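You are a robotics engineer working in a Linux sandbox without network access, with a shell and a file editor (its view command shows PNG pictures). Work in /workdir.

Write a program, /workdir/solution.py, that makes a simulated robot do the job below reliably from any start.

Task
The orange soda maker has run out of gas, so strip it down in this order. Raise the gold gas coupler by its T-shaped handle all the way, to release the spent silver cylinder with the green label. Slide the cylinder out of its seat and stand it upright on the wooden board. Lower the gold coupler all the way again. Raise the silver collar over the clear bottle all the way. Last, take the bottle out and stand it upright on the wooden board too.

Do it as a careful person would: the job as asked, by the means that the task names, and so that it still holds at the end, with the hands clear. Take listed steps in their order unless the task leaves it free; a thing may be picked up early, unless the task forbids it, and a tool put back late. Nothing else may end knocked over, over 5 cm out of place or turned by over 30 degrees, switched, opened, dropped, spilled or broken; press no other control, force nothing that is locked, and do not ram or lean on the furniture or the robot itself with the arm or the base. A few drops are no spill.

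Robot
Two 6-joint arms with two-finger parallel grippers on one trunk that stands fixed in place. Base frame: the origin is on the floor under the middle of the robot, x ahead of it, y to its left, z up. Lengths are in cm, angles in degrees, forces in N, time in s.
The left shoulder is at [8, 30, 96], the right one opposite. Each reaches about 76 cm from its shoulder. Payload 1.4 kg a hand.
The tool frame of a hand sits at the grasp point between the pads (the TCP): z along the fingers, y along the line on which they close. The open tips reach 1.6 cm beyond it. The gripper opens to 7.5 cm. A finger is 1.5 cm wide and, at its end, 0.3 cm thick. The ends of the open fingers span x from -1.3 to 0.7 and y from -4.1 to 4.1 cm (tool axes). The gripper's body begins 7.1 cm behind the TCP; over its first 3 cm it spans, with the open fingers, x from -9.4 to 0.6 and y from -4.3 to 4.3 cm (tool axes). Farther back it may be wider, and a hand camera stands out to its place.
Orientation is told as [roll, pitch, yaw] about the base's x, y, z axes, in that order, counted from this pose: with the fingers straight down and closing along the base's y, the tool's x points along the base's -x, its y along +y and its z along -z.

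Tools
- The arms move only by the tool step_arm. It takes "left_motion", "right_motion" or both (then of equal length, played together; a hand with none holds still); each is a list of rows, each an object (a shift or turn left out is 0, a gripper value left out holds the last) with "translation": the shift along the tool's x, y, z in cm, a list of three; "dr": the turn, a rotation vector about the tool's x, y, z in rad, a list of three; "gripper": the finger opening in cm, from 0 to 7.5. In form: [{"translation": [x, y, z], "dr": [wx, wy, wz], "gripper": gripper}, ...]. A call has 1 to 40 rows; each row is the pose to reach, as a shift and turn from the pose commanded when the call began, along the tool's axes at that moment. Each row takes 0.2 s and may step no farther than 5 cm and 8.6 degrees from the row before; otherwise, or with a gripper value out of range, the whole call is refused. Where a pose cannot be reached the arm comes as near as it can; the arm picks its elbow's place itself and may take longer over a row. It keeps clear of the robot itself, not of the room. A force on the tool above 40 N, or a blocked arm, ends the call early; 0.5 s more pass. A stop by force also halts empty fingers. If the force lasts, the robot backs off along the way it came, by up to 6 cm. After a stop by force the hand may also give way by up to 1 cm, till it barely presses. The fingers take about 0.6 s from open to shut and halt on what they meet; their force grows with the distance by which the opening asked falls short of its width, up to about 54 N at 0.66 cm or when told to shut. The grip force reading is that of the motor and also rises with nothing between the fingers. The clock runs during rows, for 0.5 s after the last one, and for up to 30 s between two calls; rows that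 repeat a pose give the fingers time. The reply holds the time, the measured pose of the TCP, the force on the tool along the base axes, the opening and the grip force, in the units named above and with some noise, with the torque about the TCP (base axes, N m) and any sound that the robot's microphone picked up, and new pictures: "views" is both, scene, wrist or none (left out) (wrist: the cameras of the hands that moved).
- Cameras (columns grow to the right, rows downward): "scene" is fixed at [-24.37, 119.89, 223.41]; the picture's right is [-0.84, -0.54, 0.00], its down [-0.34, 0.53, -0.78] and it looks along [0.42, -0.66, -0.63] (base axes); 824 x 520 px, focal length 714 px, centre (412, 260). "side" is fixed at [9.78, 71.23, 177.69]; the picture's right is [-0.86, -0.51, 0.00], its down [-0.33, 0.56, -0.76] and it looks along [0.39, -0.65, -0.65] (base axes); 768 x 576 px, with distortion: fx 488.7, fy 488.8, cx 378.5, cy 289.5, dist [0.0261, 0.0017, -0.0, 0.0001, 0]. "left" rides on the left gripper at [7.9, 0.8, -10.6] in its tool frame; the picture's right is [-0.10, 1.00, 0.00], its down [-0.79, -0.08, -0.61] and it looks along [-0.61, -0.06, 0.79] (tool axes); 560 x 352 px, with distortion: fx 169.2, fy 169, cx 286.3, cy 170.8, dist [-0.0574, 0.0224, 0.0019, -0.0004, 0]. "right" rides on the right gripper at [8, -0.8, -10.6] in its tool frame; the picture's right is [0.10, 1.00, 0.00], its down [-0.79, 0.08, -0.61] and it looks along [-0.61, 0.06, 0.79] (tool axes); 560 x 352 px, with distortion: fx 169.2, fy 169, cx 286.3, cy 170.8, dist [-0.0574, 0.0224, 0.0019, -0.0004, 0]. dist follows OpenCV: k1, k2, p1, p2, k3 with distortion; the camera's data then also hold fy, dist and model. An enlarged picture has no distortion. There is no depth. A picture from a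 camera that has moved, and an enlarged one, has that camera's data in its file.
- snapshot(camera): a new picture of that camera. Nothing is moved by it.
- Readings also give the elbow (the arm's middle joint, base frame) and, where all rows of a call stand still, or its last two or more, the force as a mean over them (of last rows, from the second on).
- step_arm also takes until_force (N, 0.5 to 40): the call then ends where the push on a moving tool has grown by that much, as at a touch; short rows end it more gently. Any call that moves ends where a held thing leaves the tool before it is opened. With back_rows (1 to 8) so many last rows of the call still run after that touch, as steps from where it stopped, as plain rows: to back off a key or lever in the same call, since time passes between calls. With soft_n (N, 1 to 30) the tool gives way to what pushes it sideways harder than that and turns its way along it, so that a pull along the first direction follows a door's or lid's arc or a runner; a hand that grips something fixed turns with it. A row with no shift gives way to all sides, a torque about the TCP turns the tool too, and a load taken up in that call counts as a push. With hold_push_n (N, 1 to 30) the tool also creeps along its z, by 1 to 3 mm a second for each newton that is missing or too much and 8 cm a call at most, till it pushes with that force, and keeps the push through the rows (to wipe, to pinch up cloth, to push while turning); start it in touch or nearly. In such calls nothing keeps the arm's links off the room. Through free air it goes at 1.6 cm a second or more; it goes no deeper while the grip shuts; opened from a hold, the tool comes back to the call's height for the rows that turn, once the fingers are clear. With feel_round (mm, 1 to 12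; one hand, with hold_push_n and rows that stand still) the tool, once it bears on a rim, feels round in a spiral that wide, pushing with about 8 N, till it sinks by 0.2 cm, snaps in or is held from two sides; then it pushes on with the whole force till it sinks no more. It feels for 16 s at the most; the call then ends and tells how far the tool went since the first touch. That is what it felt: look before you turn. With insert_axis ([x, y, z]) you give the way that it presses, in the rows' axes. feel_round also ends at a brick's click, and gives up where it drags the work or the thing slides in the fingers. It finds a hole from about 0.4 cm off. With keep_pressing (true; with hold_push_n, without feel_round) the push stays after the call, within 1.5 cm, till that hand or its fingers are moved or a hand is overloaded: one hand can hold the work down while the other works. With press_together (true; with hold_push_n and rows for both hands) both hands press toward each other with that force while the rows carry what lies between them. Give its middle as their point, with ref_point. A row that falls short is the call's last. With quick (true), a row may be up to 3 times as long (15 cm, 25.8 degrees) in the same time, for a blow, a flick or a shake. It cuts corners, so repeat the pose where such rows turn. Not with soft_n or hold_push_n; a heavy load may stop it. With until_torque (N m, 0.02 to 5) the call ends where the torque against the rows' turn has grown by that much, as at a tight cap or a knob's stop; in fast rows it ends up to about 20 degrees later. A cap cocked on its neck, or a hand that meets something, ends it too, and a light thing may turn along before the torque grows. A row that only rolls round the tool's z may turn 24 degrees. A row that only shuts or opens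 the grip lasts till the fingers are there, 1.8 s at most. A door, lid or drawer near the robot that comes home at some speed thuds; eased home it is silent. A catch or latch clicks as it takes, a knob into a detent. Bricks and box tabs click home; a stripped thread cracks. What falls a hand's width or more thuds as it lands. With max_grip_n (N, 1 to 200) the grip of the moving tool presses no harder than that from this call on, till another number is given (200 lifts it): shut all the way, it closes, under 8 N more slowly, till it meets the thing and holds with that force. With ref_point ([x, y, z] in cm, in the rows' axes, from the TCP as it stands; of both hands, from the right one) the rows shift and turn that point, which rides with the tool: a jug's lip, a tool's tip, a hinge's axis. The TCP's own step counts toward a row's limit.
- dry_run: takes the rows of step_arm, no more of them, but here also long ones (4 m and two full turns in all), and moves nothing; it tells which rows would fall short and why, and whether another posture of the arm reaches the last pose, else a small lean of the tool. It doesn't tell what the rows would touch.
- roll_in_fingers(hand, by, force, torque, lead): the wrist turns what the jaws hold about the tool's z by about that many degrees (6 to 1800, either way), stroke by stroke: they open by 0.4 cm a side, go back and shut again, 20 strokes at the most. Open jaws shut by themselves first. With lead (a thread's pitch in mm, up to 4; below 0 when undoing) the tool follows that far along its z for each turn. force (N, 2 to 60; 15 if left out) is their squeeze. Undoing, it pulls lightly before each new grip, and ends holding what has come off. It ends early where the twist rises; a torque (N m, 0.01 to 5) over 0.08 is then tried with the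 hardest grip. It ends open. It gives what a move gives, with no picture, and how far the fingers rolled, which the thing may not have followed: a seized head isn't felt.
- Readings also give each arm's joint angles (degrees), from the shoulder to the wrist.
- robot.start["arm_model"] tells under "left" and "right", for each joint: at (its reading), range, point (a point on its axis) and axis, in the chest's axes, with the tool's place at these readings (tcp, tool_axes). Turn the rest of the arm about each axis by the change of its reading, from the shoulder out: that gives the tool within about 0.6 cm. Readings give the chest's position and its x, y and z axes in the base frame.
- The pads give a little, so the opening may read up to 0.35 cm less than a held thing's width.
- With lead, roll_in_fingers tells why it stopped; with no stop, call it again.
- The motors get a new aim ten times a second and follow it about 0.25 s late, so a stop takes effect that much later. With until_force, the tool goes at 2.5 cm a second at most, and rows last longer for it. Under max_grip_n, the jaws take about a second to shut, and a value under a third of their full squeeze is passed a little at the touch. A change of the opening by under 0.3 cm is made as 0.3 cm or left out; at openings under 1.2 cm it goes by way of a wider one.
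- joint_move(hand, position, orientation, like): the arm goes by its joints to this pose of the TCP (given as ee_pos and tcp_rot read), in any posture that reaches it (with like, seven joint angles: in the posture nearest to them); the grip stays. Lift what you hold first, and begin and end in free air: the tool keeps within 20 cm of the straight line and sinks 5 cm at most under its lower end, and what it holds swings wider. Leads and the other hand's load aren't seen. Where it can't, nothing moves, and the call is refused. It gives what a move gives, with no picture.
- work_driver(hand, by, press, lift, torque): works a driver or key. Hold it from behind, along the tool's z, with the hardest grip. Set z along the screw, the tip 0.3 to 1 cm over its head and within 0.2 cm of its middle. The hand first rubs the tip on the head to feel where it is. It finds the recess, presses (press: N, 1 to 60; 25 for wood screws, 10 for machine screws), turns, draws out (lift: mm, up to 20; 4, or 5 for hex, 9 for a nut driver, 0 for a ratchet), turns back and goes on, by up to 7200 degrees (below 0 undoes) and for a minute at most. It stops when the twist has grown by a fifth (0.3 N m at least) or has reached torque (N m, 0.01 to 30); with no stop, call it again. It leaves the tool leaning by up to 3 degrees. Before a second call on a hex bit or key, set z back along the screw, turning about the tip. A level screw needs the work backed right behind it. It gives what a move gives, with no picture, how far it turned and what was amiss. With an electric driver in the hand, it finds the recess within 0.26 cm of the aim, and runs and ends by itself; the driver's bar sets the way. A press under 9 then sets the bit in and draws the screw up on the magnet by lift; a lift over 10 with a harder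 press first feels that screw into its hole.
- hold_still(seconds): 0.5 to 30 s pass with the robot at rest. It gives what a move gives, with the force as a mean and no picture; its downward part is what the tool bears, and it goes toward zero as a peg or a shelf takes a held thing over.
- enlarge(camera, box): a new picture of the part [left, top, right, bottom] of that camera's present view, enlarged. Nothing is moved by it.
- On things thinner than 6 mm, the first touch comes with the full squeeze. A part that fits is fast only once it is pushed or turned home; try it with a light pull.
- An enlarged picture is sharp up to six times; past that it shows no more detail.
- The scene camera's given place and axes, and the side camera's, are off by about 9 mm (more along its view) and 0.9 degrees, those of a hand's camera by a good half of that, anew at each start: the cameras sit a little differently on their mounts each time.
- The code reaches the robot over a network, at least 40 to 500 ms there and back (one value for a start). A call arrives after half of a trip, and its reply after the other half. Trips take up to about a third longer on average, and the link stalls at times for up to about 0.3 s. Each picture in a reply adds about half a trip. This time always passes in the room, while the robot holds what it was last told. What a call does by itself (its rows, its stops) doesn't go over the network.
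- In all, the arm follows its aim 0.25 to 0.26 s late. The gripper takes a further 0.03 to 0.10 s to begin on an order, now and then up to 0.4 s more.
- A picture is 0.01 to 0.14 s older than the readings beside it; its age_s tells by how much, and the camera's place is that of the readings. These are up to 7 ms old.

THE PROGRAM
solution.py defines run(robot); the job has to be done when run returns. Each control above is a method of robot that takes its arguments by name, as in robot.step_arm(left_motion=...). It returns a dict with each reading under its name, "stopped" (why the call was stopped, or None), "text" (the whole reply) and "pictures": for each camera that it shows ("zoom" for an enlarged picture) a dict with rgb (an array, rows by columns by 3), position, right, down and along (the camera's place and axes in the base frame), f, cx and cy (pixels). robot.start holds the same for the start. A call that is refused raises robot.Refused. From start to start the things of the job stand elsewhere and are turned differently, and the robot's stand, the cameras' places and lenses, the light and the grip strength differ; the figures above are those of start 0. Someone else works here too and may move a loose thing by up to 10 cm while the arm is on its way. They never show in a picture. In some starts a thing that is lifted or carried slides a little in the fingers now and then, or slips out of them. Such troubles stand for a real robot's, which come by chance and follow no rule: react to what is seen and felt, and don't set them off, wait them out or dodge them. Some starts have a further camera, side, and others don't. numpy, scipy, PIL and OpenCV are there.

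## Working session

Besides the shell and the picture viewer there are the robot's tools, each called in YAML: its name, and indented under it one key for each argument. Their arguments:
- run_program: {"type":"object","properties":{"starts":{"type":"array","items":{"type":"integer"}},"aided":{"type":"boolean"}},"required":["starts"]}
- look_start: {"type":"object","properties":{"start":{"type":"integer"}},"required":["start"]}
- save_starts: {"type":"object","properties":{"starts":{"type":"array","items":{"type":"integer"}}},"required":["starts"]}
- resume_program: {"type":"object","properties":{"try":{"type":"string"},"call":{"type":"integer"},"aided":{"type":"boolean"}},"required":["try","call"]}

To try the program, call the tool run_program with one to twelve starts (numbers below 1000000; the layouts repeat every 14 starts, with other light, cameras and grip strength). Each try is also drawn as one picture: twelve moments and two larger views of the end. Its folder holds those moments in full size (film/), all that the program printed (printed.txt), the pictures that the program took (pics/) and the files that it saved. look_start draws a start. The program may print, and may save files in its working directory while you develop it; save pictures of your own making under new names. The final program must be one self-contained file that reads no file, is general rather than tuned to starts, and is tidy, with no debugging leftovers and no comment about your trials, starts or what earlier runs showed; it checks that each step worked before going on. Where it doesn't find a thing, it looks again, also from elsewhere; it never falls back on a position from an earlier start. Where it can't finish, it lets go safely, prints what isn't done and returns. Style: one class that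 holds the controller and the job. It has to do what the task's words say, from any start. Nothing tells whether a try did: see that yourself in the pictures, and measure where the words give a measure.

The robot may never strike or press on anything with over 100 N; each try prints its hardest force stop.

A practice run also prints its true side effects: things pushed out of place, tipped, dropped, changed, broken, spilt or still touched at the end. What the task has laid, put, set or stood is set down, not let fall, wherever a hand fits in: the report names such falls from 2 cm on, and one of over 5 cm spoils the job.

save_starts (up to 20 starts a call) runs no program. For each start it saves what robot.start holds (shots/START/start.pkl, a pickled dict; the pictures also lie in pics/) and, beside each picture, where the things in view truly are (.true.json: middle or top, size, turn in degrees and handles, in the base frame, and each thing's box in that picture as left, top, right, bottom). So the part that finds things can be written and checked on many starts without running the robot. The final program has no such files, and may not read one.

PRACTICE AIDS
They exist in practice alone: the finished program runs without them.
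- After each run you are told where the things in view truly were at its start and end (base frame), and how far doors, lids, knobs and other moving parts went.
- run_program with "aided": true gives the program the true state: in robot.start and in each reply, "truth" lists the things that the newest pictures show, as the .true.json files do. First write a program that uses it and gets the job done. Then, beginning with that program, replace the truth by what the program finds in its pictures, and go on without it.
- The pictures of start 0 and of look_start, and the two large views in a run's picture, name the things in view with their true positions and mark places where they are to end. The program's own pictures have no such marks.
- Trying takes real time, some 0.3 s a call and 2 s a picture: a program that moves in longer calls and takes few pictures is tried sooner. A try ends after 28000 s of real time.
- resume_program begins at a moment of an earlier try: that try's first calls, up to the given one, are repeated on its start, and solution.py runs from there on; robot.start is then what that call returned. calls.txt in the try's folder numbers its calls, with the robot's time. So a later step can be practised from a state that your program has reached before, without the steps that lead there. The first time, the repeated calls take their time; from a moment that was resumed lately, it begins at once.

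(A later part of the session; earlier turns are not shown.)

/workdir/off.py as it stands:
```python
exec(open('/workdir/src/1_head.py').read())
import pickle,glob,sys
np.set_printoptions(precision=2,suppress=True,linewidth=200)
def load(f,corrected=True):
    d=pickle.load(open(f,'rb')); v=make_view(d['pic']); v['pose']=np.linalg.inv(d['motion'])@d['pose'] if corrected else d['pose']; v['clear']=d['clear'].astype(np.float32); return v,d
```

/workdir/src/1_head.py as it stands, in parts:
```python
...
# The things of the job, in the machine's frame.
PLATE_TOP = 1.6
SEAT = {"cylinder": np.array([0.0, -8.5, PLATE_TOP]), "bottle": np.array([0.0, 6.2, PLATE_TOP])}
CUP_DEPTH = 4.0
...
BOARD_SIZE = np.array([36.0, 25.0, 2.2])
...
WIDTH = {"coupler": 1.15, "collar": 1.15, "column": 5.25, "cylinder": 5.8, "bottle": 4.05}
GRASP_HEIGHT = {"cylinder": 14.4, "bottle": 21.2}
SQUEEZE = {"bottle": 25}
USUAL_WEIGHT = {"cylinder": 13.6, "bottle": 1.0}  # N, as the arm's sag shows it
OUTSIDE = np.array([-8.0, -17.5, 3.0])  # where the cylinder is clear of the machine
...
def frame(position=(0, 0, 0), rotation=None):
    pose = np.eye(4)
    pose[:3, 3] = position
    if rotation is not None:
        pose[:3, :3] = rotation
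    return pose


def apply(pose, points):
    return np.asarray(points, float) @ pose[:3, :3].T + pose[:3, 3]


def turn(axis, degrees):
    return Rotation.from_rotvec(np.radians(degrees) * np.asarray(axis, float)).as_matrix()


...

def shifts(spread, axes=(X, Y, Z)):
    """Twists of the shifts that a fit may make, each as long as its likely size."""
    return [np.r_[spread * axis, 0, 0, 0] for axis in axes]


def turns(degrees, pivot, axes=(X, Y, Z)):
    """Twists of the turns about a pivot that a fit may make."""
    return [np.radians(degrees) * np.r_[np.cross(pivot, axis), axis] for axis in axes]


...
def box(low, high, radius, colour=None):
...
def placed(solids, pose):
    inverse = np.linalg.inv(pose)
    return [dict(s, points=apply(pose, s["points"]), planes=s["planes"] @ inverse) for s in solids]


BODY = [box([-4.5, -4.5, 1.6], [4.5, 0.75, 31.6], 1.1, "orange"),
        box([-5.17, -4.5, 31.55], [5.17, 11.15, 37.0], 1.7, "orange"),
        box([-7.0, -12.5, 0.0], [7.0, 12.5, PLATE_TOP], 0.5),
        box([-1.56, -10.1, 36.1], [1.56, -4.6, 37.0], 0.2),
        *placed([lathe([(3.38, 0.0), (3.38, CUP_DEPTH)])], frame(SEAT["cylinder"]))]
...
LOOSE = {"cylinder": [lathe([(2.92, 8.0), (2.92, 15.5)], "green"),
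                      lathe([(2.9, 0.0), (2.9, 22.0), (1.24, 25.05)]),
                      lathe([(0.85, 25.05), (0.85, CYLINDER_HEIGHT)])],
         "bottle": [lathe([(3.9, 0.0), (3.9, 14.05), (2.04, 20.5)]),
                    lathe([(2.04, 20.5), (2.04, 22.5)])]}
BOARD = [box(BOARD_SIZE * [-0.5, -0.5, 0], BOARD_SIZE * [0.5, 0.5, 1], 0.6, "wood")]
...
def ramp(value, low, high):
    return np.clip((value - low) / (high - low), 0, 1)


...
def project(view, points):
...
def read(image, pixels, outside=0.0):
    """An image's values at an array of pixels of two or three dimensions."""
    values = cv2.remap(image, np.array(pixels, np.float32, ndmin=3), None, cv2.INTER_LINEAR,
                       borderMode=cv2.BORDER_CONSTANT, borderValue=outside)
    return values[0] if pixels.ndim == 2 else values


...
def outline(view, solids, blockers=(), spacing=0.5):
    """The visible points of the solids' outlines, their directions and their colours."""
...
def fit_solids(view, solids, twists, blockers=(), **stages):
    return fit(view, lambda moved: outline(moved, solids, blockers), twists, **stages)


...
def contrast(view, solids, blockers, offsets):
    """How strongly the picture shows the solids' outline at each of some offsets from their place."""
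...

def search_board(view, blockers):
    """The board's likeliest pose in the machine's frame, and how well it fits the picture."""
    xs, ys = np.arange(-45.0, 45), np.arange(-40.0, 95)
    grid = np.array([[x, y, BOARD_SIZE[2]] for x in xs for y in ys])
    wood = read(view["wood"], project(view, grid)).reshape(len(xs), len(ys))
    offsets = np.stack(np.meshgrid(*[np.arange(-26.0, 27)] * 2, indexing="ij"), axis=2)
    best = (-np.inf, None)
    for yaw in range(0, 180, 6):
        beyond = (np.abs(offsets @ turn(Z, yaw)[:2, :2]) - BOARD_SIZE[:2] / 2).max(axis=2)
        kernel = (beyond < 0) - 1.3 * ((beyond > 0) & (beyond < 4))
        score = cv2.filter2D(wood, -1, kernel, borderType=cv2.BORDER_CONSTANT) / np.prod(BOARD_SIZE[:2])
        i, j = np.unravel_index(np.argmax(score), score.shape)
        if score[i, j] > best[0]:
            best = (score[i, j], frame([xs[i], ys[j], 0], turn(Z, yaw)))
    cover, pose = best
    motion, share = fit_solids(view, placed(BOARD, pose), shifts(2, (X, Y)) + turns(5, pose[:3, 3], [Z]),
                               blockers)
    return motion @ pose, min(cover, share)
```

View /workdir/a.png

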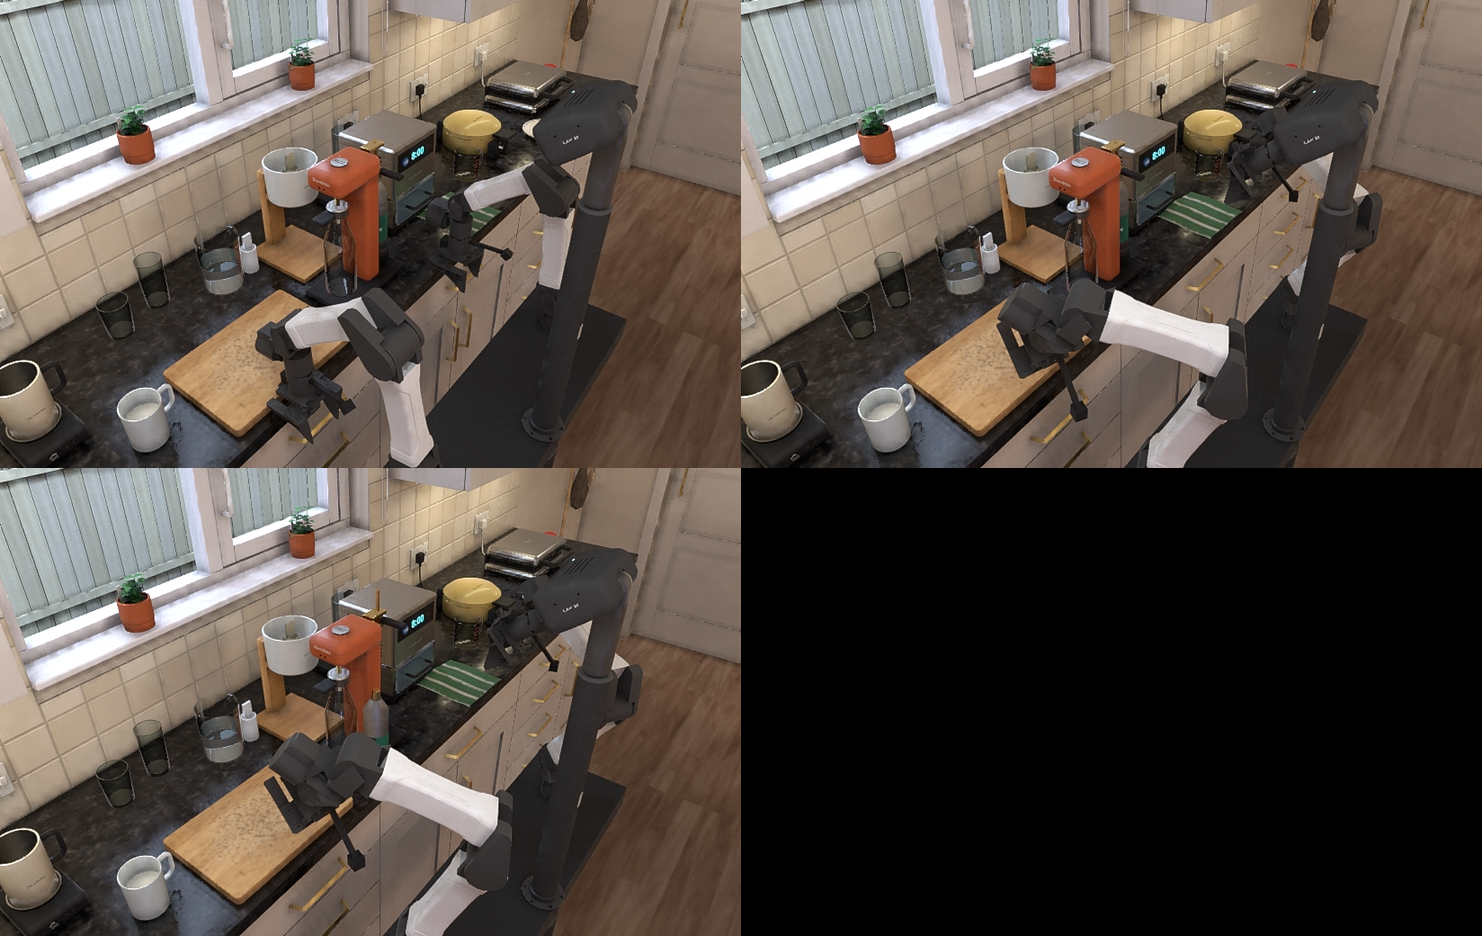

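```bash
cd /workdir && python - <<'EOF'
p='src/1_head.py'; s=open(p).read()
s=s.replace('''PLATE_TOP = 1.6
''','''PLATE_SIZE = np.array([14.0, 25.0, 1.6])
PLATE_TOP = PLATE_SIZE[2]
''')
s=s.replace('''"cylinder": 13.6, "bottle": 1.0}''','''"cylinder": 13.6, "bottle": 2.1}''')
s=s.replace('''GRASP_HEIGHT =''','''FOOT_RADIUS = {"cylinder": 2.9, "bottle": 3.9}
GRASP_HEIGHT =''')
s=s.replace("box([-7.0, -12.5, 0.0], [7.0, 12.5, PLATE_TOP], 0.5)","box(PLATE_SIZE * [-0.5, -0.5, 0], PLATE_SIZE * [0.5, 0.5, 1], 0.5)")
s=s.replace('''def shifts(spread''','''def grid(half, spacing):
    """Level offsets that fill a square."""
    ticks = np.arange(-half, half + spacing / 2, spacing)
    return np.array([[x, y, 0.0] for x in ticks for y in ticks])


def beyond(pose, size, points):
    """How far points lie outside the footprint of a slab; negative inside it."""
    return (np.abs(apply(np.linalg.inv(pose), points)[..., :2]) - size[:2] / 2).max(axis=-1)


def shifts(spread''')
i=s.index("def search_board")
s=s[:i]+'''def search_board(view, blockers):
    """The board's likeliest pose in the machine's frame, and how well it fits the picture."""
    spots = (grid(60, 1.0) + [0, 25, BOARD_SIZE[2]]).reshape(121, 121, 3)
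    wood = read(view["wood"], project(view, spots.reshape(-1, 3))).reshape(121, 121)
    cover, pose = -np.inf, None
    for yaw in range(0, 180, 6):
        outside = beyond(frame(rotation=turn(Z, yaw)), BOARD_SIZE, grid(26, 1.0)).reshape(53, 53)
        kernel = (outside < 0) - 1.3 * ((outside > 0) & (outside < 4))
        score = cv2.filter2D(wood, -1, kernel, borderType=cv2.BORDER_CONSTANT) / np.prod(BOARD_SIZE[:2])
        if score.max() > cover:
            cover, pose = score.max(), frame(spots.reshape(-1, 3)[score.argmax()] * [1, 1, 0], turn(Z, yaw))
    motion, share = fit_solids(view, placed(BOARD, pose), shifts(2, (X, Y)) + turns(5, pose[:3, 3], [Z]),
                               blockers)
    return motion @ pose, min(1.5 * cover, share)


def search_standing(view, solids, near, ground, blockers):
    """The likeliest foot of an upright thing around a place, and how well it fits the picture."""
    feet, scores, results = [], [], []
    for middle in ground(near + grid(12, 6.0)):
        there = placed(solids, frame(middle))
        seen = len(outline(view, there, blockers)[0]) / (len(outline(view, there)[0]) + 1)
        feet.append(ground(middle + grid(3, 0.4)))
        scores.append(contrast(view, there, blockers, feet[-1] - middle) * np.sqrt(seen))
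    feet, scores = np.vstack(feet), np.concatenate(scores)
    for _ in range(4):
        foot, score = feet[scores.argmax()], scores.max()
        scores[np.linalg.norm(feet - foot, axis=1) < 2.5] = 0
        twists = shifts(0.5, (X, Y)) + shifts(0.3, [Z]) + turns(0.8, foot + 12 * Z, (X, Y))
        motion, share = fit_solids(view, placed(solids, frame(foot)), twists, blockers, bands=())
        results.append((ground(apply(motion, foot + 12 * Z)), share * ramp(score, 0.1, 0.22)))
    return max(results, key=lambda result: result[1])
'''
open(p,'w').write(s)
EOF
cat > t13.py <<'EOF'
exec(open('off.py').read())
import time
def ground(P):
    P=np.array(P,float); P[...,2]=(beyond(np.eye(4),PLATE_SIZE,P)<0)*PLATE_TOP; return P
for f in sorted(glob.glob('runs/023_*/fit*.pkl')):
    v,d=load(f); p=v['pose'][:3,3]
    if not (p[0]<-24 and abs(p[1])<30 and 12<p[2]<22 and d['share']>.45 and len(d['solids'])>6): continue
    cyl=any(s['colour']=='green' for s in d['solids']); out=[]
    for n in ['bottle']+['cylinder']*cyl:
        oth=[s for k in ['bottle']+['cylinder']*cyl if k!=n for s in placed(LOOSE[k],frame(SEAT[k]))]
        t=time.time(); foot,q=search_standing(v,LOOSE[n],SEAT[n]+[-4.1,3.3,0],ground,BODY+oth)
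        out.append('%s err %s q%.2f'%(n,(foot-SEAT[n])[:2].round(1),q))
    print(f[9:-4],p.round(),'sh%.2f'%d['share'],*out)
EOF
python t13.py | head -50
```

```text
start0/fit003_01 [-33.  22.  19.] sh0.63 bottle err [ 4.9 -1.8] q0.65 cylinder err [ 5.9 -6.2] q0.79
start0/fit013_03 [-31. -28.  19.] sh0.60 bottle err [-9.  -5.4] q0.57 cylinder err [-0.2 -0.1] q0.86
start0/fit041_06 [-32. -26.  17.] sh0.71 bottle err [-6.6 -7.8] q0.56 cylinder err [-0.  0.] q0.93
start0/fit042_07 [-32. -26.  17.] sh0.66 bottle err [-4.3 -6. ] q0.53 cylinder err [-0.8 -0.5] q0.87
start0/fit092_23 [-33. -26.  19.] sh0.59 bottle err [-1.4 -9.1] q0.62
start0/fit114_26 [-32. -25.  18.] sh0.64 bottle err [-2.8 -9.8] q0.62
start0/fit115_27 [-32. -26.  18.] sh0.63 bottle err [-4.  -4.6] q0.66
start0/fit118_28 [-33. -26.  17.] sh0.66 bottle err [-1.5 -9.1] q0.64
start0/fit127_30 [-32.  22.  16.] sh0.52 bottle err [-0.1 -0. ] q0.59
start0/fit158_33 [-35.  21.  14.] sh0.50 bottle err [ 4.3 -1.5] q0.53
start0/fit159_34 [-35.  20.  14.] sh0.61 bottle err [ 4.5 -1.7] q0.55
start0/fit161_35 [-33.  22.  18.] sh0.62 bottle err [ 5.4 -2.3] q0.57
start2/fit003_01 [-35.  24.  18.] sh0.62 bottle err [ 0.8 -0.2] q0.63 cylinder err [ 0.6 -0.6] q0.71
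start2/fit014_03 [-34. -24.  17.] sh0.57 bottle err [-2.6  0. ] q0.66 cylinder err [-0.4 -0.2] q0.67
start2/fit044_06 [-34. -25.  17.] sh0.68 bottle err [10.5 11.5] q0.66 cylinder err [0.  0.1] q0.85
start2/fit045_07 [-34. -25.  17.] sh0.68 bottle err [10.6 11.6] q0.67 cylinder err [-0.  0.] q0.80
start2/fit099_23 [-35. -24.  18.] sh0.56 bottle err [7.6 8. ] q0.77
start2/fit126_26 [-35. -24.  16.] sh0.62 bottle err [-1.  -8.7] q0.70
start2/fit127_27 [-36. -24.  16.] sh0.64 bottle err [-1.  -8.8] q0.70
start2/fit130_28 [-32. -26.  18.] sh0.59 bottle err [-5.  -5.7] q0.59
start2/fit141_30 [-33.  23.  18.] sh0.55 bottle err [ 4.9 -2. ] q0.65
start2/fit168_33 [-33.  24.  17.] sh0.64 bottle err [ 0.6 -0.1] q0.58
start2/fit169_34 [-33.  24.  18.] sh0.66 bottle err [ 5.3 -2.1] q0.54
start2/fit171_35 [-33.  22.  17.] sh0.67 bottle err [ 5.1 -2. ] q0.52
start3/fit003_01 [-36.  23.  18.] sh0.58 bottle err [ 5.8 -1.9] q0.62 cylinder err [ 6.2 -6. ] q0.73
start3/fit014_03 [-33. -26.  18.] sh0.61 bottle err [-6.7 -3.6] q0.54 cylinder err [-0.1 -0. ] q0.84
start3/fit041_06 [-32. -26.  17.] sh0.47 bottle err [11.  13.4] q0.52 cylinder err [5.  2.3] q0.84
start3/fit042_07 [-32. -26.  17.] sh0.68 bottle err [-5.3 -6.3] q0.65 cylinder err [-0.1 -0. ] q0.82
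start5/fit003_01 [-30.  21.  16.] sh0.56 bottle err [ 4.6 -1.9] q0.59 cylinder err [  9.3 -10.4] q0.94
start5/fit014_03 [-31. -28.  19.] sh0.60 bottle err [ 0.6 13.1] q0.54 cylinder err [-0.2 -0.1] q0.85
start5/fit040_06 [-32. -26.  16.] sh0.60 bottle err [-4.5 -5.6] q0.68 cylinder err [-0.7 -0.4] q0.81
start5/fit041_07 [-32. -26.  15.] sh0.60 bottle err [-5.9 -7.1] q0.72 cylinder err [-0.7 -0.4] q0.86
start6/fit003_01 [-33.  22.  16.] sh0.61 bottle err [-0.1  0. ] q0.59 cylinder err [-1.1  1.2] q0.82
start6/fit015_03 [-33. -27.  16.] sh0.60 bottle err [-7.6 -3.7] q0.53 cylinder err [ 0. -0.] q0.79
start6/fit043_06 [-33. -26.  17.] sh0.63 bottle err [-4.8 -5.5] q0.68 cylinder err [0. 0.] q0.80
start6/fit044_07 [-33. -26.  17.] sh0.67 bottle err [-6.5 -7.4] q0.61 cylinder err [-0. -0.] q0.80
start7/fit003_01 [-32.  22.  19.] sh0.63 bottle err [ 4.9 -1.9] q0.61 cylinder err [ 0.8 -0.8] q0.89
start7/fit014_03 [-31. -27.  18.] sh0.68 bottle err [ 0.2 13.4] q0.48 cylinder err [-0.2 -0.1] q0.86
start7/fit040_06 [-34. -27.  18.] sh0.67 bottle err [-4.8 -5.5] q0.69 cylinder err [0.4 0.2] q0.95
start7/fit041_07 [-34. -27.  17.] sh0.69 bottle err [-3.2 -3.6] q0.76 cylinder err [0.2 0.1] q0.88
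start8/fit003_01 [-33.  21.  17.] sh0.68 bottle err [-0.2  0.1] q0.62 cylinder err [-0.1  0.1] q0.69
start8/fit016_03 [-34. -27.  17.] sh0.55 bottle err [ 7.4 15.7] q0.55 cylinder err [-0.5 -0.3] q0.85
start8/fit044_06 [-34. -26.  16.] sh0.66 bottle err [-1.  -8.2] q1.00 cylinder err [-0.1 -0.1] q0.84
start8/fit045_07 [-34. -26.  16.] sh0.67 bottle err [-1.  -8.2] q1.00 cylinder err [-0. -0.] q0.82
start9/fit003_01 [-32.  25.  16.] sh0.65 bottle err [ 5.5 -2.7] q0.64 cylinder err [  8.4 -10.1] q1.00
start9/fit013_03 [-33. -24.  18.] sh0.57 bottle err [ 7.2 14.9] q0.46 cylinder err [-0.2 -0. ] q0.78
start9/fit044_06 [-31. -25.  16.] sh0.68 bottle err [-5.4 -6.4] q0.63 cylinder err [-0. -0.] q0.85
start9/fit045_07 [-31. -25.  16.] sh0.67 bottle err [-5.4 -6.4] q0.62 cylinder err [-0.3 -0.2] q0.83
```

```bash
cd /workdir && cat > t14.py <<'EOF'
exec(open('off.py').read())
ims=[]
for f in ['023_start0/fit161_35','023_start2/fit171_35','023_start5/fit003_01','023_start9/fit003_01','023_start3/fit003_01','023_start7/fit003_01']:
    v,d=load('runs/'+f+'.pkl'); u=project(v,np.array([[0,6.2,15.]]))[0]
    im=cv2.getRectSubPix(d['pic']['rgb'],(100,150),tuple(map(float,u))); im=cv2.resize(im,None,fx=2.6,fy=2.6,interpolation=cv2.INTER_CUBIC)
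    im2=im.copy()
    for p in project(v,outline(v,placed(LOOSE['bottle'],frame(SEAT['bottle'])))[0]):
        q=(p-u+[49.5,74.5]+.5)*2.6-.5; cv2.circle(im2,(int(q[0]*16),int(q[1]*16)),10,(0,255,255),-1,cv2.LINE_AA,4)
    ims.append(np.vstack([im[::-1,::-1],im2[::-1,::-1]]))
cv2.imwrite('a.png',np.hstack(ims)[:,:,::-1])
EOF
python t14.py
```

```text
(no output)
```

View /workdir/a.png

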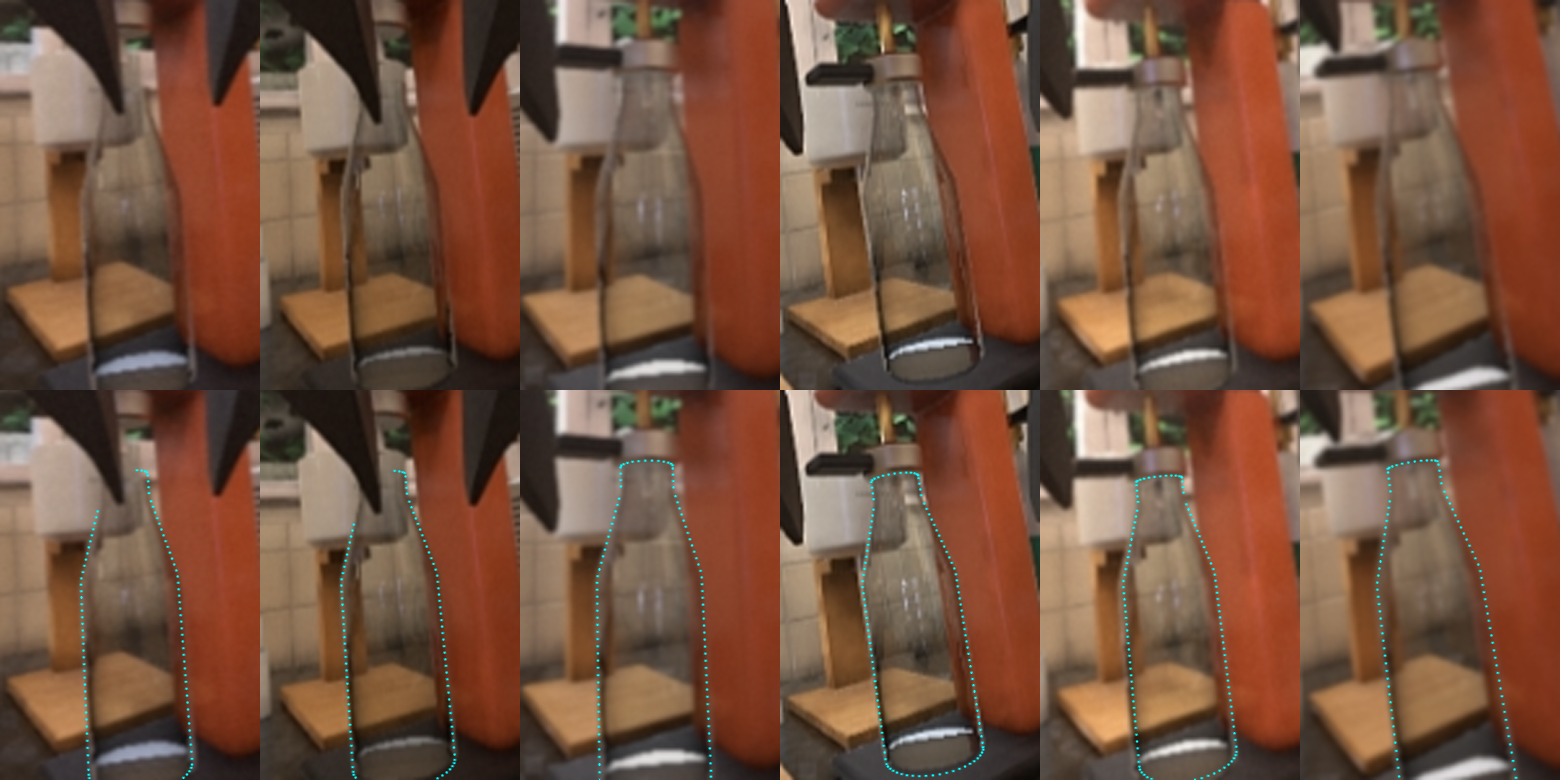

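```bash
cd /workdir && wc -l src/*.py && cat src/1_head.py
```

```text
  433 src/1_head.py
  465 src/2_ctl.py
  159 src/2_ctl_old.py
  457 src/2_ctl_v2.py
   76 src/dev.py
 1590 total
"""Strip down the soda maker: gas coupler up, cylinder onto the board, coupler down,
collar up, bottle onto the board.

Things are found by fitting the outlines of solid models to the pictures. The job is
planned in the machine's frame: the origin lies on the worktop under the machine's middle,
x points away from the robot, y towards the bottle's side and z up. Lengths are in cm.
"""
import re

import cv2
import numpy as np
from scipy.linalg import expm
from scipy.spatial import ConvexHull
from scipy.spatial.transform import Rotation

X, Y, Z = np.eye(3)

# The things of the job, in the machine's frame.
PLATE_SIZE = np.array([14.0, 25.0, 1.6])
PLATE_TOP = PLATE_SIZE[2]
SEAT = {"cylinder": np.array([0.0, -8.5, PLATE_TOP]), "bottle": np.array([0.0, 6.2, PLATE_TOP])}
CUP_DEPTH = 4.0
CYLINDER_HEIGHT = 27.2
BOARD_SIZE = np.array([36.0, 25.0, 2.2])
TRAVEL = {"coupler": 5.2, "collar": 4.5}
USUAL_WORKTOP = 91.0
WIDTH = {"coupler": 1.15, "collar": 1.15, "column": 5.25, "cylinder": 5.8, "bottle": 4.05}
FOOT_RADIUS = {"cylinder": 2.9, "bottle": 3.9}
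GRASP_HEIGHT = {"cylinder": 14.4, "bottle": 21.2}
SQUEEZE = {"bottle": 25}
USUAL_WEIGHT = {"cylinder": 13.6, "bottle": 2.1}  # N, as the arm's sag shows it
OUTSIDE = np.array([-8.0, -17.5, 3.0])  # where the cylinder is clear of the machine
WAYSIDE = np.array([-10.9, 7.0, 0.0])  # where the right hand leaves it for the left one

# Outline of one open finger as the hand's camera sees it, in the tool's frame.
FINGER_OUTLINE = np.array([[-3.65, 3.75, -3.0], [-2.35, 3.75, -1.0], [-0.61, 3.75, 1.29],
                           [0.5, 3.75, 1.23], [0.55, 3.95, 1.23], [0.6, 4.13, 0.0],
                           [0.6, 4.41, -1.5], [0.6, 5.05, -3.0]])
OPEN = 7.5
JOINT_STIFFNESS = 100 * np.array([80, 80, np.inf, 80, 40, 10, 10])  # N cm per radian
GOOD_FIT = 0.45


class Setback(Exception):
    """A step did not go as planned and has to be begun anew."""


# ---------------------------------------------------------------- geometry

def frame(position=(0, 0, 0), rotation=None):
    pose = np.eye(4)
    pose[:3, 3] = position
    if rotation is not None:
        pose[:3, :3] = rotation
    return pose


def apply(pose, points):
    return np.asarray(points, float) @ pose[:3, :3].T + pose[:3, 3]


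def turn(axis, degrees):
    return Rotation.from_rotvec(np.radians(degrees) * np.asarray(axis, float)).as_matrix()


def rotvec(rotation):
    return Rotation.from_matrix(rotation).as_rotvec()


def difference(start, end):
    """The shift and the turn that lead from one pose to another."""
    return np.r_[end[:3, 3] - start[:3, 3], rotvec(end[:3, :3] @ start[:3, :3].T)]


def nudged(pose, change):
    return frame(pose[:3, 3] + change[:3], Rotation.from_rotvec(change[3:]).as_matrix() @ pose[:3, :3])


def row(step):
    return {"translation": step[:3, 3].tolist(), "dr": rotvec(step[:3, :3]).tolist()}


def hand_axes(yaw, dip=0.0, roll=0.0):
    """Tool axes with the fingers along yaw, dipped by dip; at roll 0 the camera hangs below."""
    return turn(Z, yaw) @ turn(Y, dip) @ turn(X, roll) @ turn(Y, 90)


def grid(half, spacing):
    """Level offsets that fill a square."""
    ticks = np.arange(-half, half + spacing / 2, spacing)
    return np.array([[x, y, 0.0] for x in ticks for y in ticks])


def beyond(pose, size, points):
    """How far points lie outside the footprint of a slab; negative inside it."""
    return (np.abs(apply(np.linalg.inv(pose), points)[..., :2]) - size[:2] / 2).max(axis=-1)


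def shifts(spread, axes=(X, Y, Z)):
    """Twists of the shifts that a fit may make, each as long as its likely size."""
    return [np.r_[spread * axis, 0, 0, 0] for axis in axes]


def turns(degrees, pivot, axes=(X, Y, Z)):
    """Twists of the turns about a pivot that a fit may make."""
    return [np.radians(degrees) * np.r_[np.cross(pivot, axis), axis] for axis in axes]


def motion_of(twist):
    matrix = np.zeros((4, 4))
    matrix[:3, :3] = np.cross(np.eye(3), twist[3:])
    matrix[:3, 3] = twist[:3]
    return expm(matrix)


# ---------------------------------------------------------------- solid models

def solid(points, colour=None):
    """A convex solid; one with a colour guides the coarse search of a fit."""
    planes = np.unique(ConvexHull(points).equations.round(4), axis=0)
    return {"points": np.asarray(points, float), "planes": planes, "colour": colour}


def box(low, high, radius, colour=None):
    low, high = np.array(low, float), np.array(high, float)
    octant = np.sin(np.pi / 8 * np.array([[i, j, 4 - i - j] for i in range(5) for j in range(5 - i)]))
    octant /= np.linalg.norm(octant, axis=1, keepdims=True)
    corner = (high - low) / 2 - radius + radius * octant
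    signs = [(a, b, c) for a in (-1, 1) for b in (-1, 1) for c in (-1, 1)]
    return solid(np.vstack([(low + high) / 2 + corner * sign for sign in signs]), colour)


def lathe(profile, colour=None):
    """A round solid about z, from pairs of radius and height."""
    angle = np.linspace(0, 2 * np.pi, 32, endpoint=False)
    ring = np.c_[np.cos(angle), np.sin(angle), 0 * angle]
    return solid(np.vstack([radius * ring + height * Z for radius, height in profile]), colour)


def placed(solids, pose):
    inverse = np.linalg.inv(pose)
    return [dict(s, points=apply(pose, s["points"]), planes=s["planes"] @ inverse) for s in solids]


BODY = [box([-4.5, -4.5, 1.6], [4.5, 0.75, 31.6], 1.1, "orange"),
        box([-5.17, -4.5, 31.55], [5.17, 11.15, 37.0], 1.7, "orange"),
        box(PLATE_SIZE * [-0.5, -0.5, 0], PLATE_SIZE * [0.5, 0.5, 1], 0.5),
        box([-1.56, -10.1, 36.1], [1.56, -4.6, 37.0], 0.2),
        *placed([lathe([(3.38, 0.0), (3.38, CUP_DEPTH)])], frame(SEAT["cylinder"]))]
SLIDERS = {"coupler": [box([-7.96, -9.57, 29.25], [-1.4, -7.43, 30.35], 0.4, "black"),
                       *placed([lathe([(1.38, 26.25), (1.38, 28.8)])], frame(SEAT["cylinder"]))],
           "collar": [box([-1.8, 8.8, 24.77], [1.8, 13.5, 25.86], 0.4, "black"),
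                      *placed([lathe([(2.5, 22.7), (2.7, 23.0), (2.7, 24.75), (2.5, 25.05)])],
                              frame(SEAT["bottle"]))]}
LOOSE = {"cylinder": [lathe([(2.92, 8.0), (2.92, 15.5)], "green"),
                      lathe([(2.9, 0.0), (2.9, 22.0), (1.24, 25.05)]),
                      lathe([(0.85, 25.05), (0.85, CYLINDER_HEIGHT)])],
         "bottle": [lathe([(3.9, 0.0), (3.9, 14.05), (2.04, 20.5)]),
                    lathe([(2.04, 20.5), (2.04, 22.5)])]}
BOARD = [box(BOARD_SIZE * [-0.5, -0.5, 0], BOARD_SIZE * [0.5, 0.5, 1], 0.6, "wood")]


def gripper_hulls(opening):
    """Corner points of the two fingers and of the gripper's body, in the tool's frame."""
    finger = np.array([[0.7, 0, 1.4], [-0.7, 0, 1.4], [0.7, 0.3, 1.4], [0.7, 2.7, -5.5],
                       [0.7, 0, -6], [-6, 0, -6], [-6, 1.5, -6]]) + opening / 2 * Y
    body = [[x, y, z] for x in (-9.4, -0.5) for y in (-5, 5) for z in (-6, -12)]
    return [finger, finger * [1, -1, 1], np.array(body, float)]


# ---------------------------------------------------------------- pictures

def ramp(value, low, high):
    return np.clip((value - low) / (high - low), 0, 1)


def make_view(picture):
    """A picture with its camera's pose and with a map for each colour that is looked for."""
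    rgb = cv2.GaussianBlur(picture["rgb"].astype(np.float32), (0, 0), 0.7)
    red, green, blue = np.moveaxis(rgb, 2, 0)
    log = np.log(rgb + 15)
    light = log.mean(axis=2)
    usual = np.median(light)
    redness = (red - green) / (red + 10)
    yellowness = np.log((green + 8) / (blue + 8)) - 0.6 * np.log((red + 8) / (green + 8))
    axes = np.column_stack([picture["right"], picture["down"], picture["along"]])
    return {"pose": frame(picture["position"], Rotation.from_matrix(axes).as_matrix()),
            "focal": np.array([picture["f"], picture.get("fy", picture["f"])]),
            "centre": np.array([picture["cx"], picture["cy"]]) - 0.5,
            "dist": picture.get("dist", np.zeros(5)),
            "log": log,
            "clear": np.ones(light.shape, np.float32),
            "orange": ramp(redness, 0.33, 0.55),
            "green": ramp((np.minimum(green, 1.4 * blue) - red) / (green + 10), 0.05, 0.35),
            "wood": (ramp(yellowness, 0.04, 0.16) * ramp(light - usual, -0.4, 0.0)
                     * ramp(redness, 0.45, 0.35)),
            "black": ramp(light - usual, 0.3, -0.9) * ramp(redness, 0.5, 0.3)}


def in_camera(view, points):
    return (points - view["pose"][:3, 3]) @ view["pose"][:3, :3]


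def project(view, points):
    local = in_camera(view, points)
    x, y = np.clip(local[:, :2] / np.maximum(local[:, 2:], 0.1), -3, 3).T
    k1, k2, p1, p2, k3 = view["dist"]
    r2 = x * x + y * y
    gain = 1 + r2 * (k1 + r2 * (k2 + r2 * k3))
    bent = np.c_[x * gain + 2 * p1 * x * y + p2 * (r2 + 2 * x * x),
                 y * gain + 2 * p2 * x * y + p1 * (r2 + 2 * y * y)]
    return bent * view["focal"] + view["centre"]


def read(image, pixels, outside=0.0):
    """An image's values at an array of pixels of two or three dimensions."""
    values = cv2.remap(image, np.array(pixels, np.float32, ndmin=3), None, cv2.INTER_LINEAR,
                       borderMode=cv2.BORDER_CONSTANT, borderValue=outside)
    return values[0] if pixels.ndim == 2 else values


def hidden(points, eye, blocker, margin):
    """Which points lie in or behind a solid, grown by a margin, as seen from the eye."""
    normals, offsets = blocker["planes"][:, :3], blocker["planes"][:, 3]
    slope = (points - eye) @ normals.T
    crossing = (margin - offsets - normals @ eye) / np.where(np.abs(slope) < 1e-9, 1e-9, slope)
    enter = np.where(slope < 0, crossing, -np.inf).max(axis=1)
    leave = np.where(slope > 0, crossing, np.inf).min(axis=1)
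    return (enter < leave) & (enter < 1) & (leave > 0)


def outline(view, solids, blockers=(), spacing=0.5):
    """The visible points of the solids' outlines, their directions and their colours."""
    eye = view["pose"][:3, 3]
    points, tangents, colours = [np.zeros((0, 3))], [np.zeros((0, 3))], []
    for part in solids:
        local = in_camera(view, part["points"])
        ahead = local[:, 2] > 1
        if ahead.sum() < 8:
            continue
        corners = part["points"][ahead][ConvexHull(local[ahead, :2] / local[ahead, 2:]).vertices]
        sides = np.roll(corners, -1, axis=0) - corners
        lengths = np.linalg.norm(sides, axis=1)
        ends = np.cumsum(lengths)
        along = np.arange(spacing / 2, ends[-1], spacing)
        side = np.searchsorted(ends, along)
        tangent = sides[side] / lengths[side, None]
        point = corners[side] + tangent * (along - ends[side] + lengths[side])[:, None]
        seen = read(view["clear"], project(view, point)) > 0.99
        for other in [*solids, *blockers]:
            if other is not part and seen.any():
                margin = -0.1 if part["colour"] == "green" else 0.1
                seen[seen] = ~hidden(point[seen], eye, other, margin)
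        points.append(point[seen])
        tangents.append(tangent[seen])
        colours += [part["colour"]] * int(seen.sum())
    return np.vstack(points), np.vstack(tangents), np.array(colours, object)


def linearise(view, points, tangents, twists):
    """Pixels, outward normals, pixels per cm and the pixels' change under each twist."""
    pixels = project(view, points)
    along = project(view, points + 0.01 * tangents) - pixels
    normals = along[:, ::-1] * [1, -1] / np.maximum(np.linalg.norm(along, axis=1, keepdims=True), 1e-9)
    scale = view["focal"][0] / in_camera(view, points)[:, 2]
    change = [(project(view, points + 1e-3 * (t[:3] + np.cross(t[3:], points))) - pixels) / 1e-3
              for t in twists]
    return pixels, normals, scale, np.array(change)


def search_colours(view, outline_, twists, amounts, spread, band):
    """The step in the twists that best puts each colour inside its outline and not outside."""
    points, tangents, colours = outline_
    pixels, normals, scale, change = linearise(view, points, tangents, twists)
    reach = np.maximum(band * scale, 1.5)
    maps = {}
    for colour in set(colours) - {None}:
        blurred = cv2.GaussianBlur(view[colour], (0, 0), 0.6 * float(np.median(reach)))
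        maps[colour] = np.where(view["clear"] > 0, blurred, np.nan).astype(np.float32)
    random = np.random.default_rng(0)
    mean, cover = np.zeros(len(twists)), spread ** 2 * np.eye(len(twists))
    for _ in range(8):
        steps = random.multivariate_normal(mean, cover, 400)
        score = -0.002 * len(points) * ((amounts + steps) ** 2).sum(axis=1) / np.sqrt(len(twists))
        for colour, image in maps.items():
            own = colours == colour
            moved = pixels[own] + np.tensordot(steps, change[:, own], 1)
            out = normals[own] * reach[own, None]
            score += np.nansum(read(image, moved - out, np.nan) - read(image, moved + out, np.nan), axis=1)
        best = steps[np.argsort(score)[-40:]]
        mean, cover = best.mean(axis=0), 0.15 * cover + np.atleast_2d(np.cov(best.T))
    return mean


def nearest_edges(view, pixels, normals, window, darker_inside=False):
    """For each pixel: how far along its normal the strongest edge lies, and whether there is one."""
    ticks = np.linspace(-1, 1, 25)
    line = pixels[:, None] + (window[:, None] * ticks)[..., None] * normals[:, None]
    step = read(view["log"], line + normals[:, None]) - read(view["log"], line - normals[:, None])
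    strength = step.mean(axis=2) * np.sqrt(3) if darker_inside else np.linalg.norm(step, axis=2)
    peak = np.argmax(strength * (1 - 0.3 * ticks ** 2), axis=1)
    inner = np.clip(peak, 1, len(ticks) - 2)
    before, top, after = (strength[np.arange(len(peak)), inner + k] for k in (-1, 0, 1))
    fine = np.clip(0.5 * (before - after) / np.minimum(before - 2 * top + after, -1e-6), -0.5, 0.5)
    return window * (ticks[inner] + fine * (ticks[1] - ticks[0])), (peak == inner) & (top > 0.1)


def fit(view, trace, twists, bands=(1.2, 0.5), windows=(0.6, 0.45, 0.3, 0.3, 0.25), darker_inside=False):
    """Move a model by the given twists until its outline lies on the picture's edges.

    trace(view) gives the model's outline. Returns the model's motion and the share of the
    outline that then has an edge right on it.
    """
    twists = np.array(twists)
    amounts, share = np.zeros(len(twists)), 0.0
    for stage, size in enumerate([*bands, *windows]):
        moved = dict(view, pose=motion_of(-amounts @ twists) @ view["pose"])
        points, tangents, colours = trace(moved)
        if len(points) < 12:
            return np.eye(4), 0.0
        if stage < len(bands):
            amounts += search_colours(moved, (points, tangents, colours), twists, amounts,
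                                      1.3 if stage == 0 else 0.5, size)
            continue
        pixels, normals, scale, change = linearise(moved, points, tangents, twists)
        window = np.maximum(size * scale, 2.0 + 2 * size)
        offset, found = nearest_edges(moved, pixels, normals, window, darker_inside)
        slopes = (change * normals).sum(axis=2).T
        step = np.zeros(len(twists))
        for _ in range(4):
            misfit = (offset - slopes @ step) / (0.4 * window)
            weight = found / (1 + misfit ** 2) ** 2 / (0.8 ** 2 + (0.1 * scale) ** 2)
            step = np.linalg.solve(slopes.T @ (slopes * weight[:, None]) + np.eye(len(twists)),
                                   slopes.T @ (weight * offset) - amounts)
        amounts += step
        share = np.mean(found & (np.abs(offset - slopes @ step) < np.maximum(0.12 * scale, 0.8)))
    return motion_of(amounts @ twists), share


def fit_solids(view, solids, twists, blockers=(), **stages):
    return fit(view, lambda moved: outline(moved, solids, blockers), twists, **stages)


def best_fit(view, solids, twists, blockers=()):
    """The best of the fits that begin with a wide, a narrow and no search for the colours."""
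    return max((fit_solids(view, solids, twists, blockers, bands=bands) for bands in ((), (0.5,), (1.2, 0.5))),
               key=lambda result: result[1])


def contrast(view, solids, blockers, offsets):
    """How strongly the picture shows the solids' outline at each of some offsets from their place."""
    points, tangents, colours = outline(view, solids, blockers)
    if len(points) < 12:
        return np.zeros(len(offsets))
    normals = linearise(view, points, tangents, [])[1]
    pixels = project(view, (offsets[:, None] + points).reshape(-1, 3)).reshape(len(offsets), -1, 2)
    step = read(view["log"], pixels + 1.5 * normals) - read(view["log"], pixels - 1.5 * normals)
    strength = np.where(colours == "black", step.mean(axis=2) * np.sqrt(3), np.linalg.norm(step, axis=2))
    greenness = read(view["green"], pixels - 2.5 * normals) * (colours == "green")
    return (read(view["clear"], pixels) * (np.clip(strength, -0.5, 0.5) + greenness)).mean(axis=1)


def finger_outline(_view):
    """Points along the outlines of both open fingers, in the tool's frame."""
    sides = np.diff(FINGER_OUTLINE, axis=0)
    points = np.vstack([FINGER_OUTLINE[:-1] + share * sides for share in np.arange(0.1, 1, 0.2)])
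    tangents = np.tile(sides / np.linalg.norm(sides, axis=1, keepdims=True), (5, 1))
    return (np.vstack([points, points * [1, -1, 1]]), np.vstack([tangents, tangents * [-1, 1, -1]]),
            np.array(["black"] * 2 * len(points), object))


def mask_gripper(view, mount, opening):
    """Mark the part of a hand camera's picture that its own gripper covers."""
    own = dict(view, pose=mount)
    for corners in gripper_hulls(opening):
        hull = cv2.convexHull(project(own, corners).round().astype(np.int32))
        cv2.fillConvexPoly(view["clear"], hull, 0.0)
    view["clear"] = cv2.erode(view["clear"], np.ones((7, 7)), borderValue=0.0)


def search_machine(view):
    """The machine's likeliest pose in the base frame, and how well it fits the picture."""
    spots = np.array([[x, y, USUAL_WORKTOP] for x in np.arange(30, 95, 2.0) for y in np.arange(-55, 55, 2.0)])
    inside = np.array([[x, -2, z] for x in (-3, 3) for z in range(6, 32, 4)]
                      + [[x, y, 35] for x in (-3, 0, 3) for y in range(-3, 11, 3)])
    score = sum(read(view["orange"], project(view, spots + point)) for point in inside)
    results = []
    for _ in range(3):
        spot = spots[np.argmax(score)]
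        score[np.linalg.norm(spots - spot, axis=1) < 10] = 0
        twists = shifts(3, (X, Y)) + shifts(1.5, [Z]) + turns(10, spot, [Z]) + turns(0.6, spot)
        motion, share = fit_solids(view, placed(BODY[:2], frame(spot)), twists,
                                   placed(LOOSE["bottle"], frame(spot + SEAT["bottle"]))
                                   + placed(LOOSE["cylinder"], frame(spot + SEAT["cylinder"])),
                                   bands=(2.0, 1.0, 0.5))
        pose = motion @ frame(spot)
        results.append((share * np.mean(read(view["orange"], project(view, apply(pose, inside)))), pose))
    quality, pose = max(results, key=lambda result: result[0])
    return pose, quality


def search_board(view, blockers):
    """The board's likeliest pose in the machine's frame, and how well it fits the picture."""
    spots = (grid(60, 1.0) + [0, 25, BOARD_SIZE[2]]).reshape(121, 121, 3)
    wood = read(view["wood"], project(view, spots.reshape(-1, 3))).reshape(121, 121)
    cover, pose = -np.inf, None
    for yaw in range(0, 180, 6):
        outside = beyond(frame(rotation=turn(Z, yaw)), BOARD_SIZE, grid(26, 1.0)).reshape(53, 53)
        kernel = (outside < 0) - 1.3 * ((outside > 0) & (outside < 4))
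        score = cv2.filter2D(wood, -1, kernel, borderType=cv2.BORDER_CONSTANT) / np.prod(BOARD_SIZE[:2])
        if score.max() > cover:
            cover, pose = score.max(), frame(spots.reshape(-1, 3)[score.argmax()] * [1, 1, 0], turn(Z, yaw))
    motion, share = fit_solids(view, placed(BOARD, pose), shifts(2, (X, Y)) + turns(5, pose[:3, 3], [Z]),
                               blockers)
    return motion @ pose, min(1.5 * cover, share)


def search_standing(view, solids, near, ground, blockers):
    """The likeliest foot of an upright thing around a place, and how well it fits the picture."""
    feet, scores, results = [], [], []
    for middle in ground(near + grid(12, 6.0)):
        there = placed(solids, frame(middle))
        seen = len(outline(view, there, blockers)[0]) / (len(outline(view, there)[0]) + 1)
        feet.append(ground(middle + grid(3, 0.4)))
        scores.append(contrast(view, there, blockers, feet[-1] - middle) * np.sqrt(seen))
    feet, scores = np.vstack(feet), np.concatenate(scores)
    for _ in range(4):
        foot, score = feet[scores.argmax()], scores.max()
        scores[np.linalg.norm(feet - foot, axis=1) < 2.5] = 0
        twists = shifts(0.5, (X, Y)) + shifts(0.3, [Z]) + turns(0.8, foot + 12 * Z, (X, Y))
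        motion, share = fit_solids(view, placed(solids, frame(foot)), twists, blockers, bands=())
        results.append((ground(apply(motion, foot + 12 * Z)), share * ramp(score, 0.1, 0.22)))
    return max(results, key=lambda result: result[1])
```

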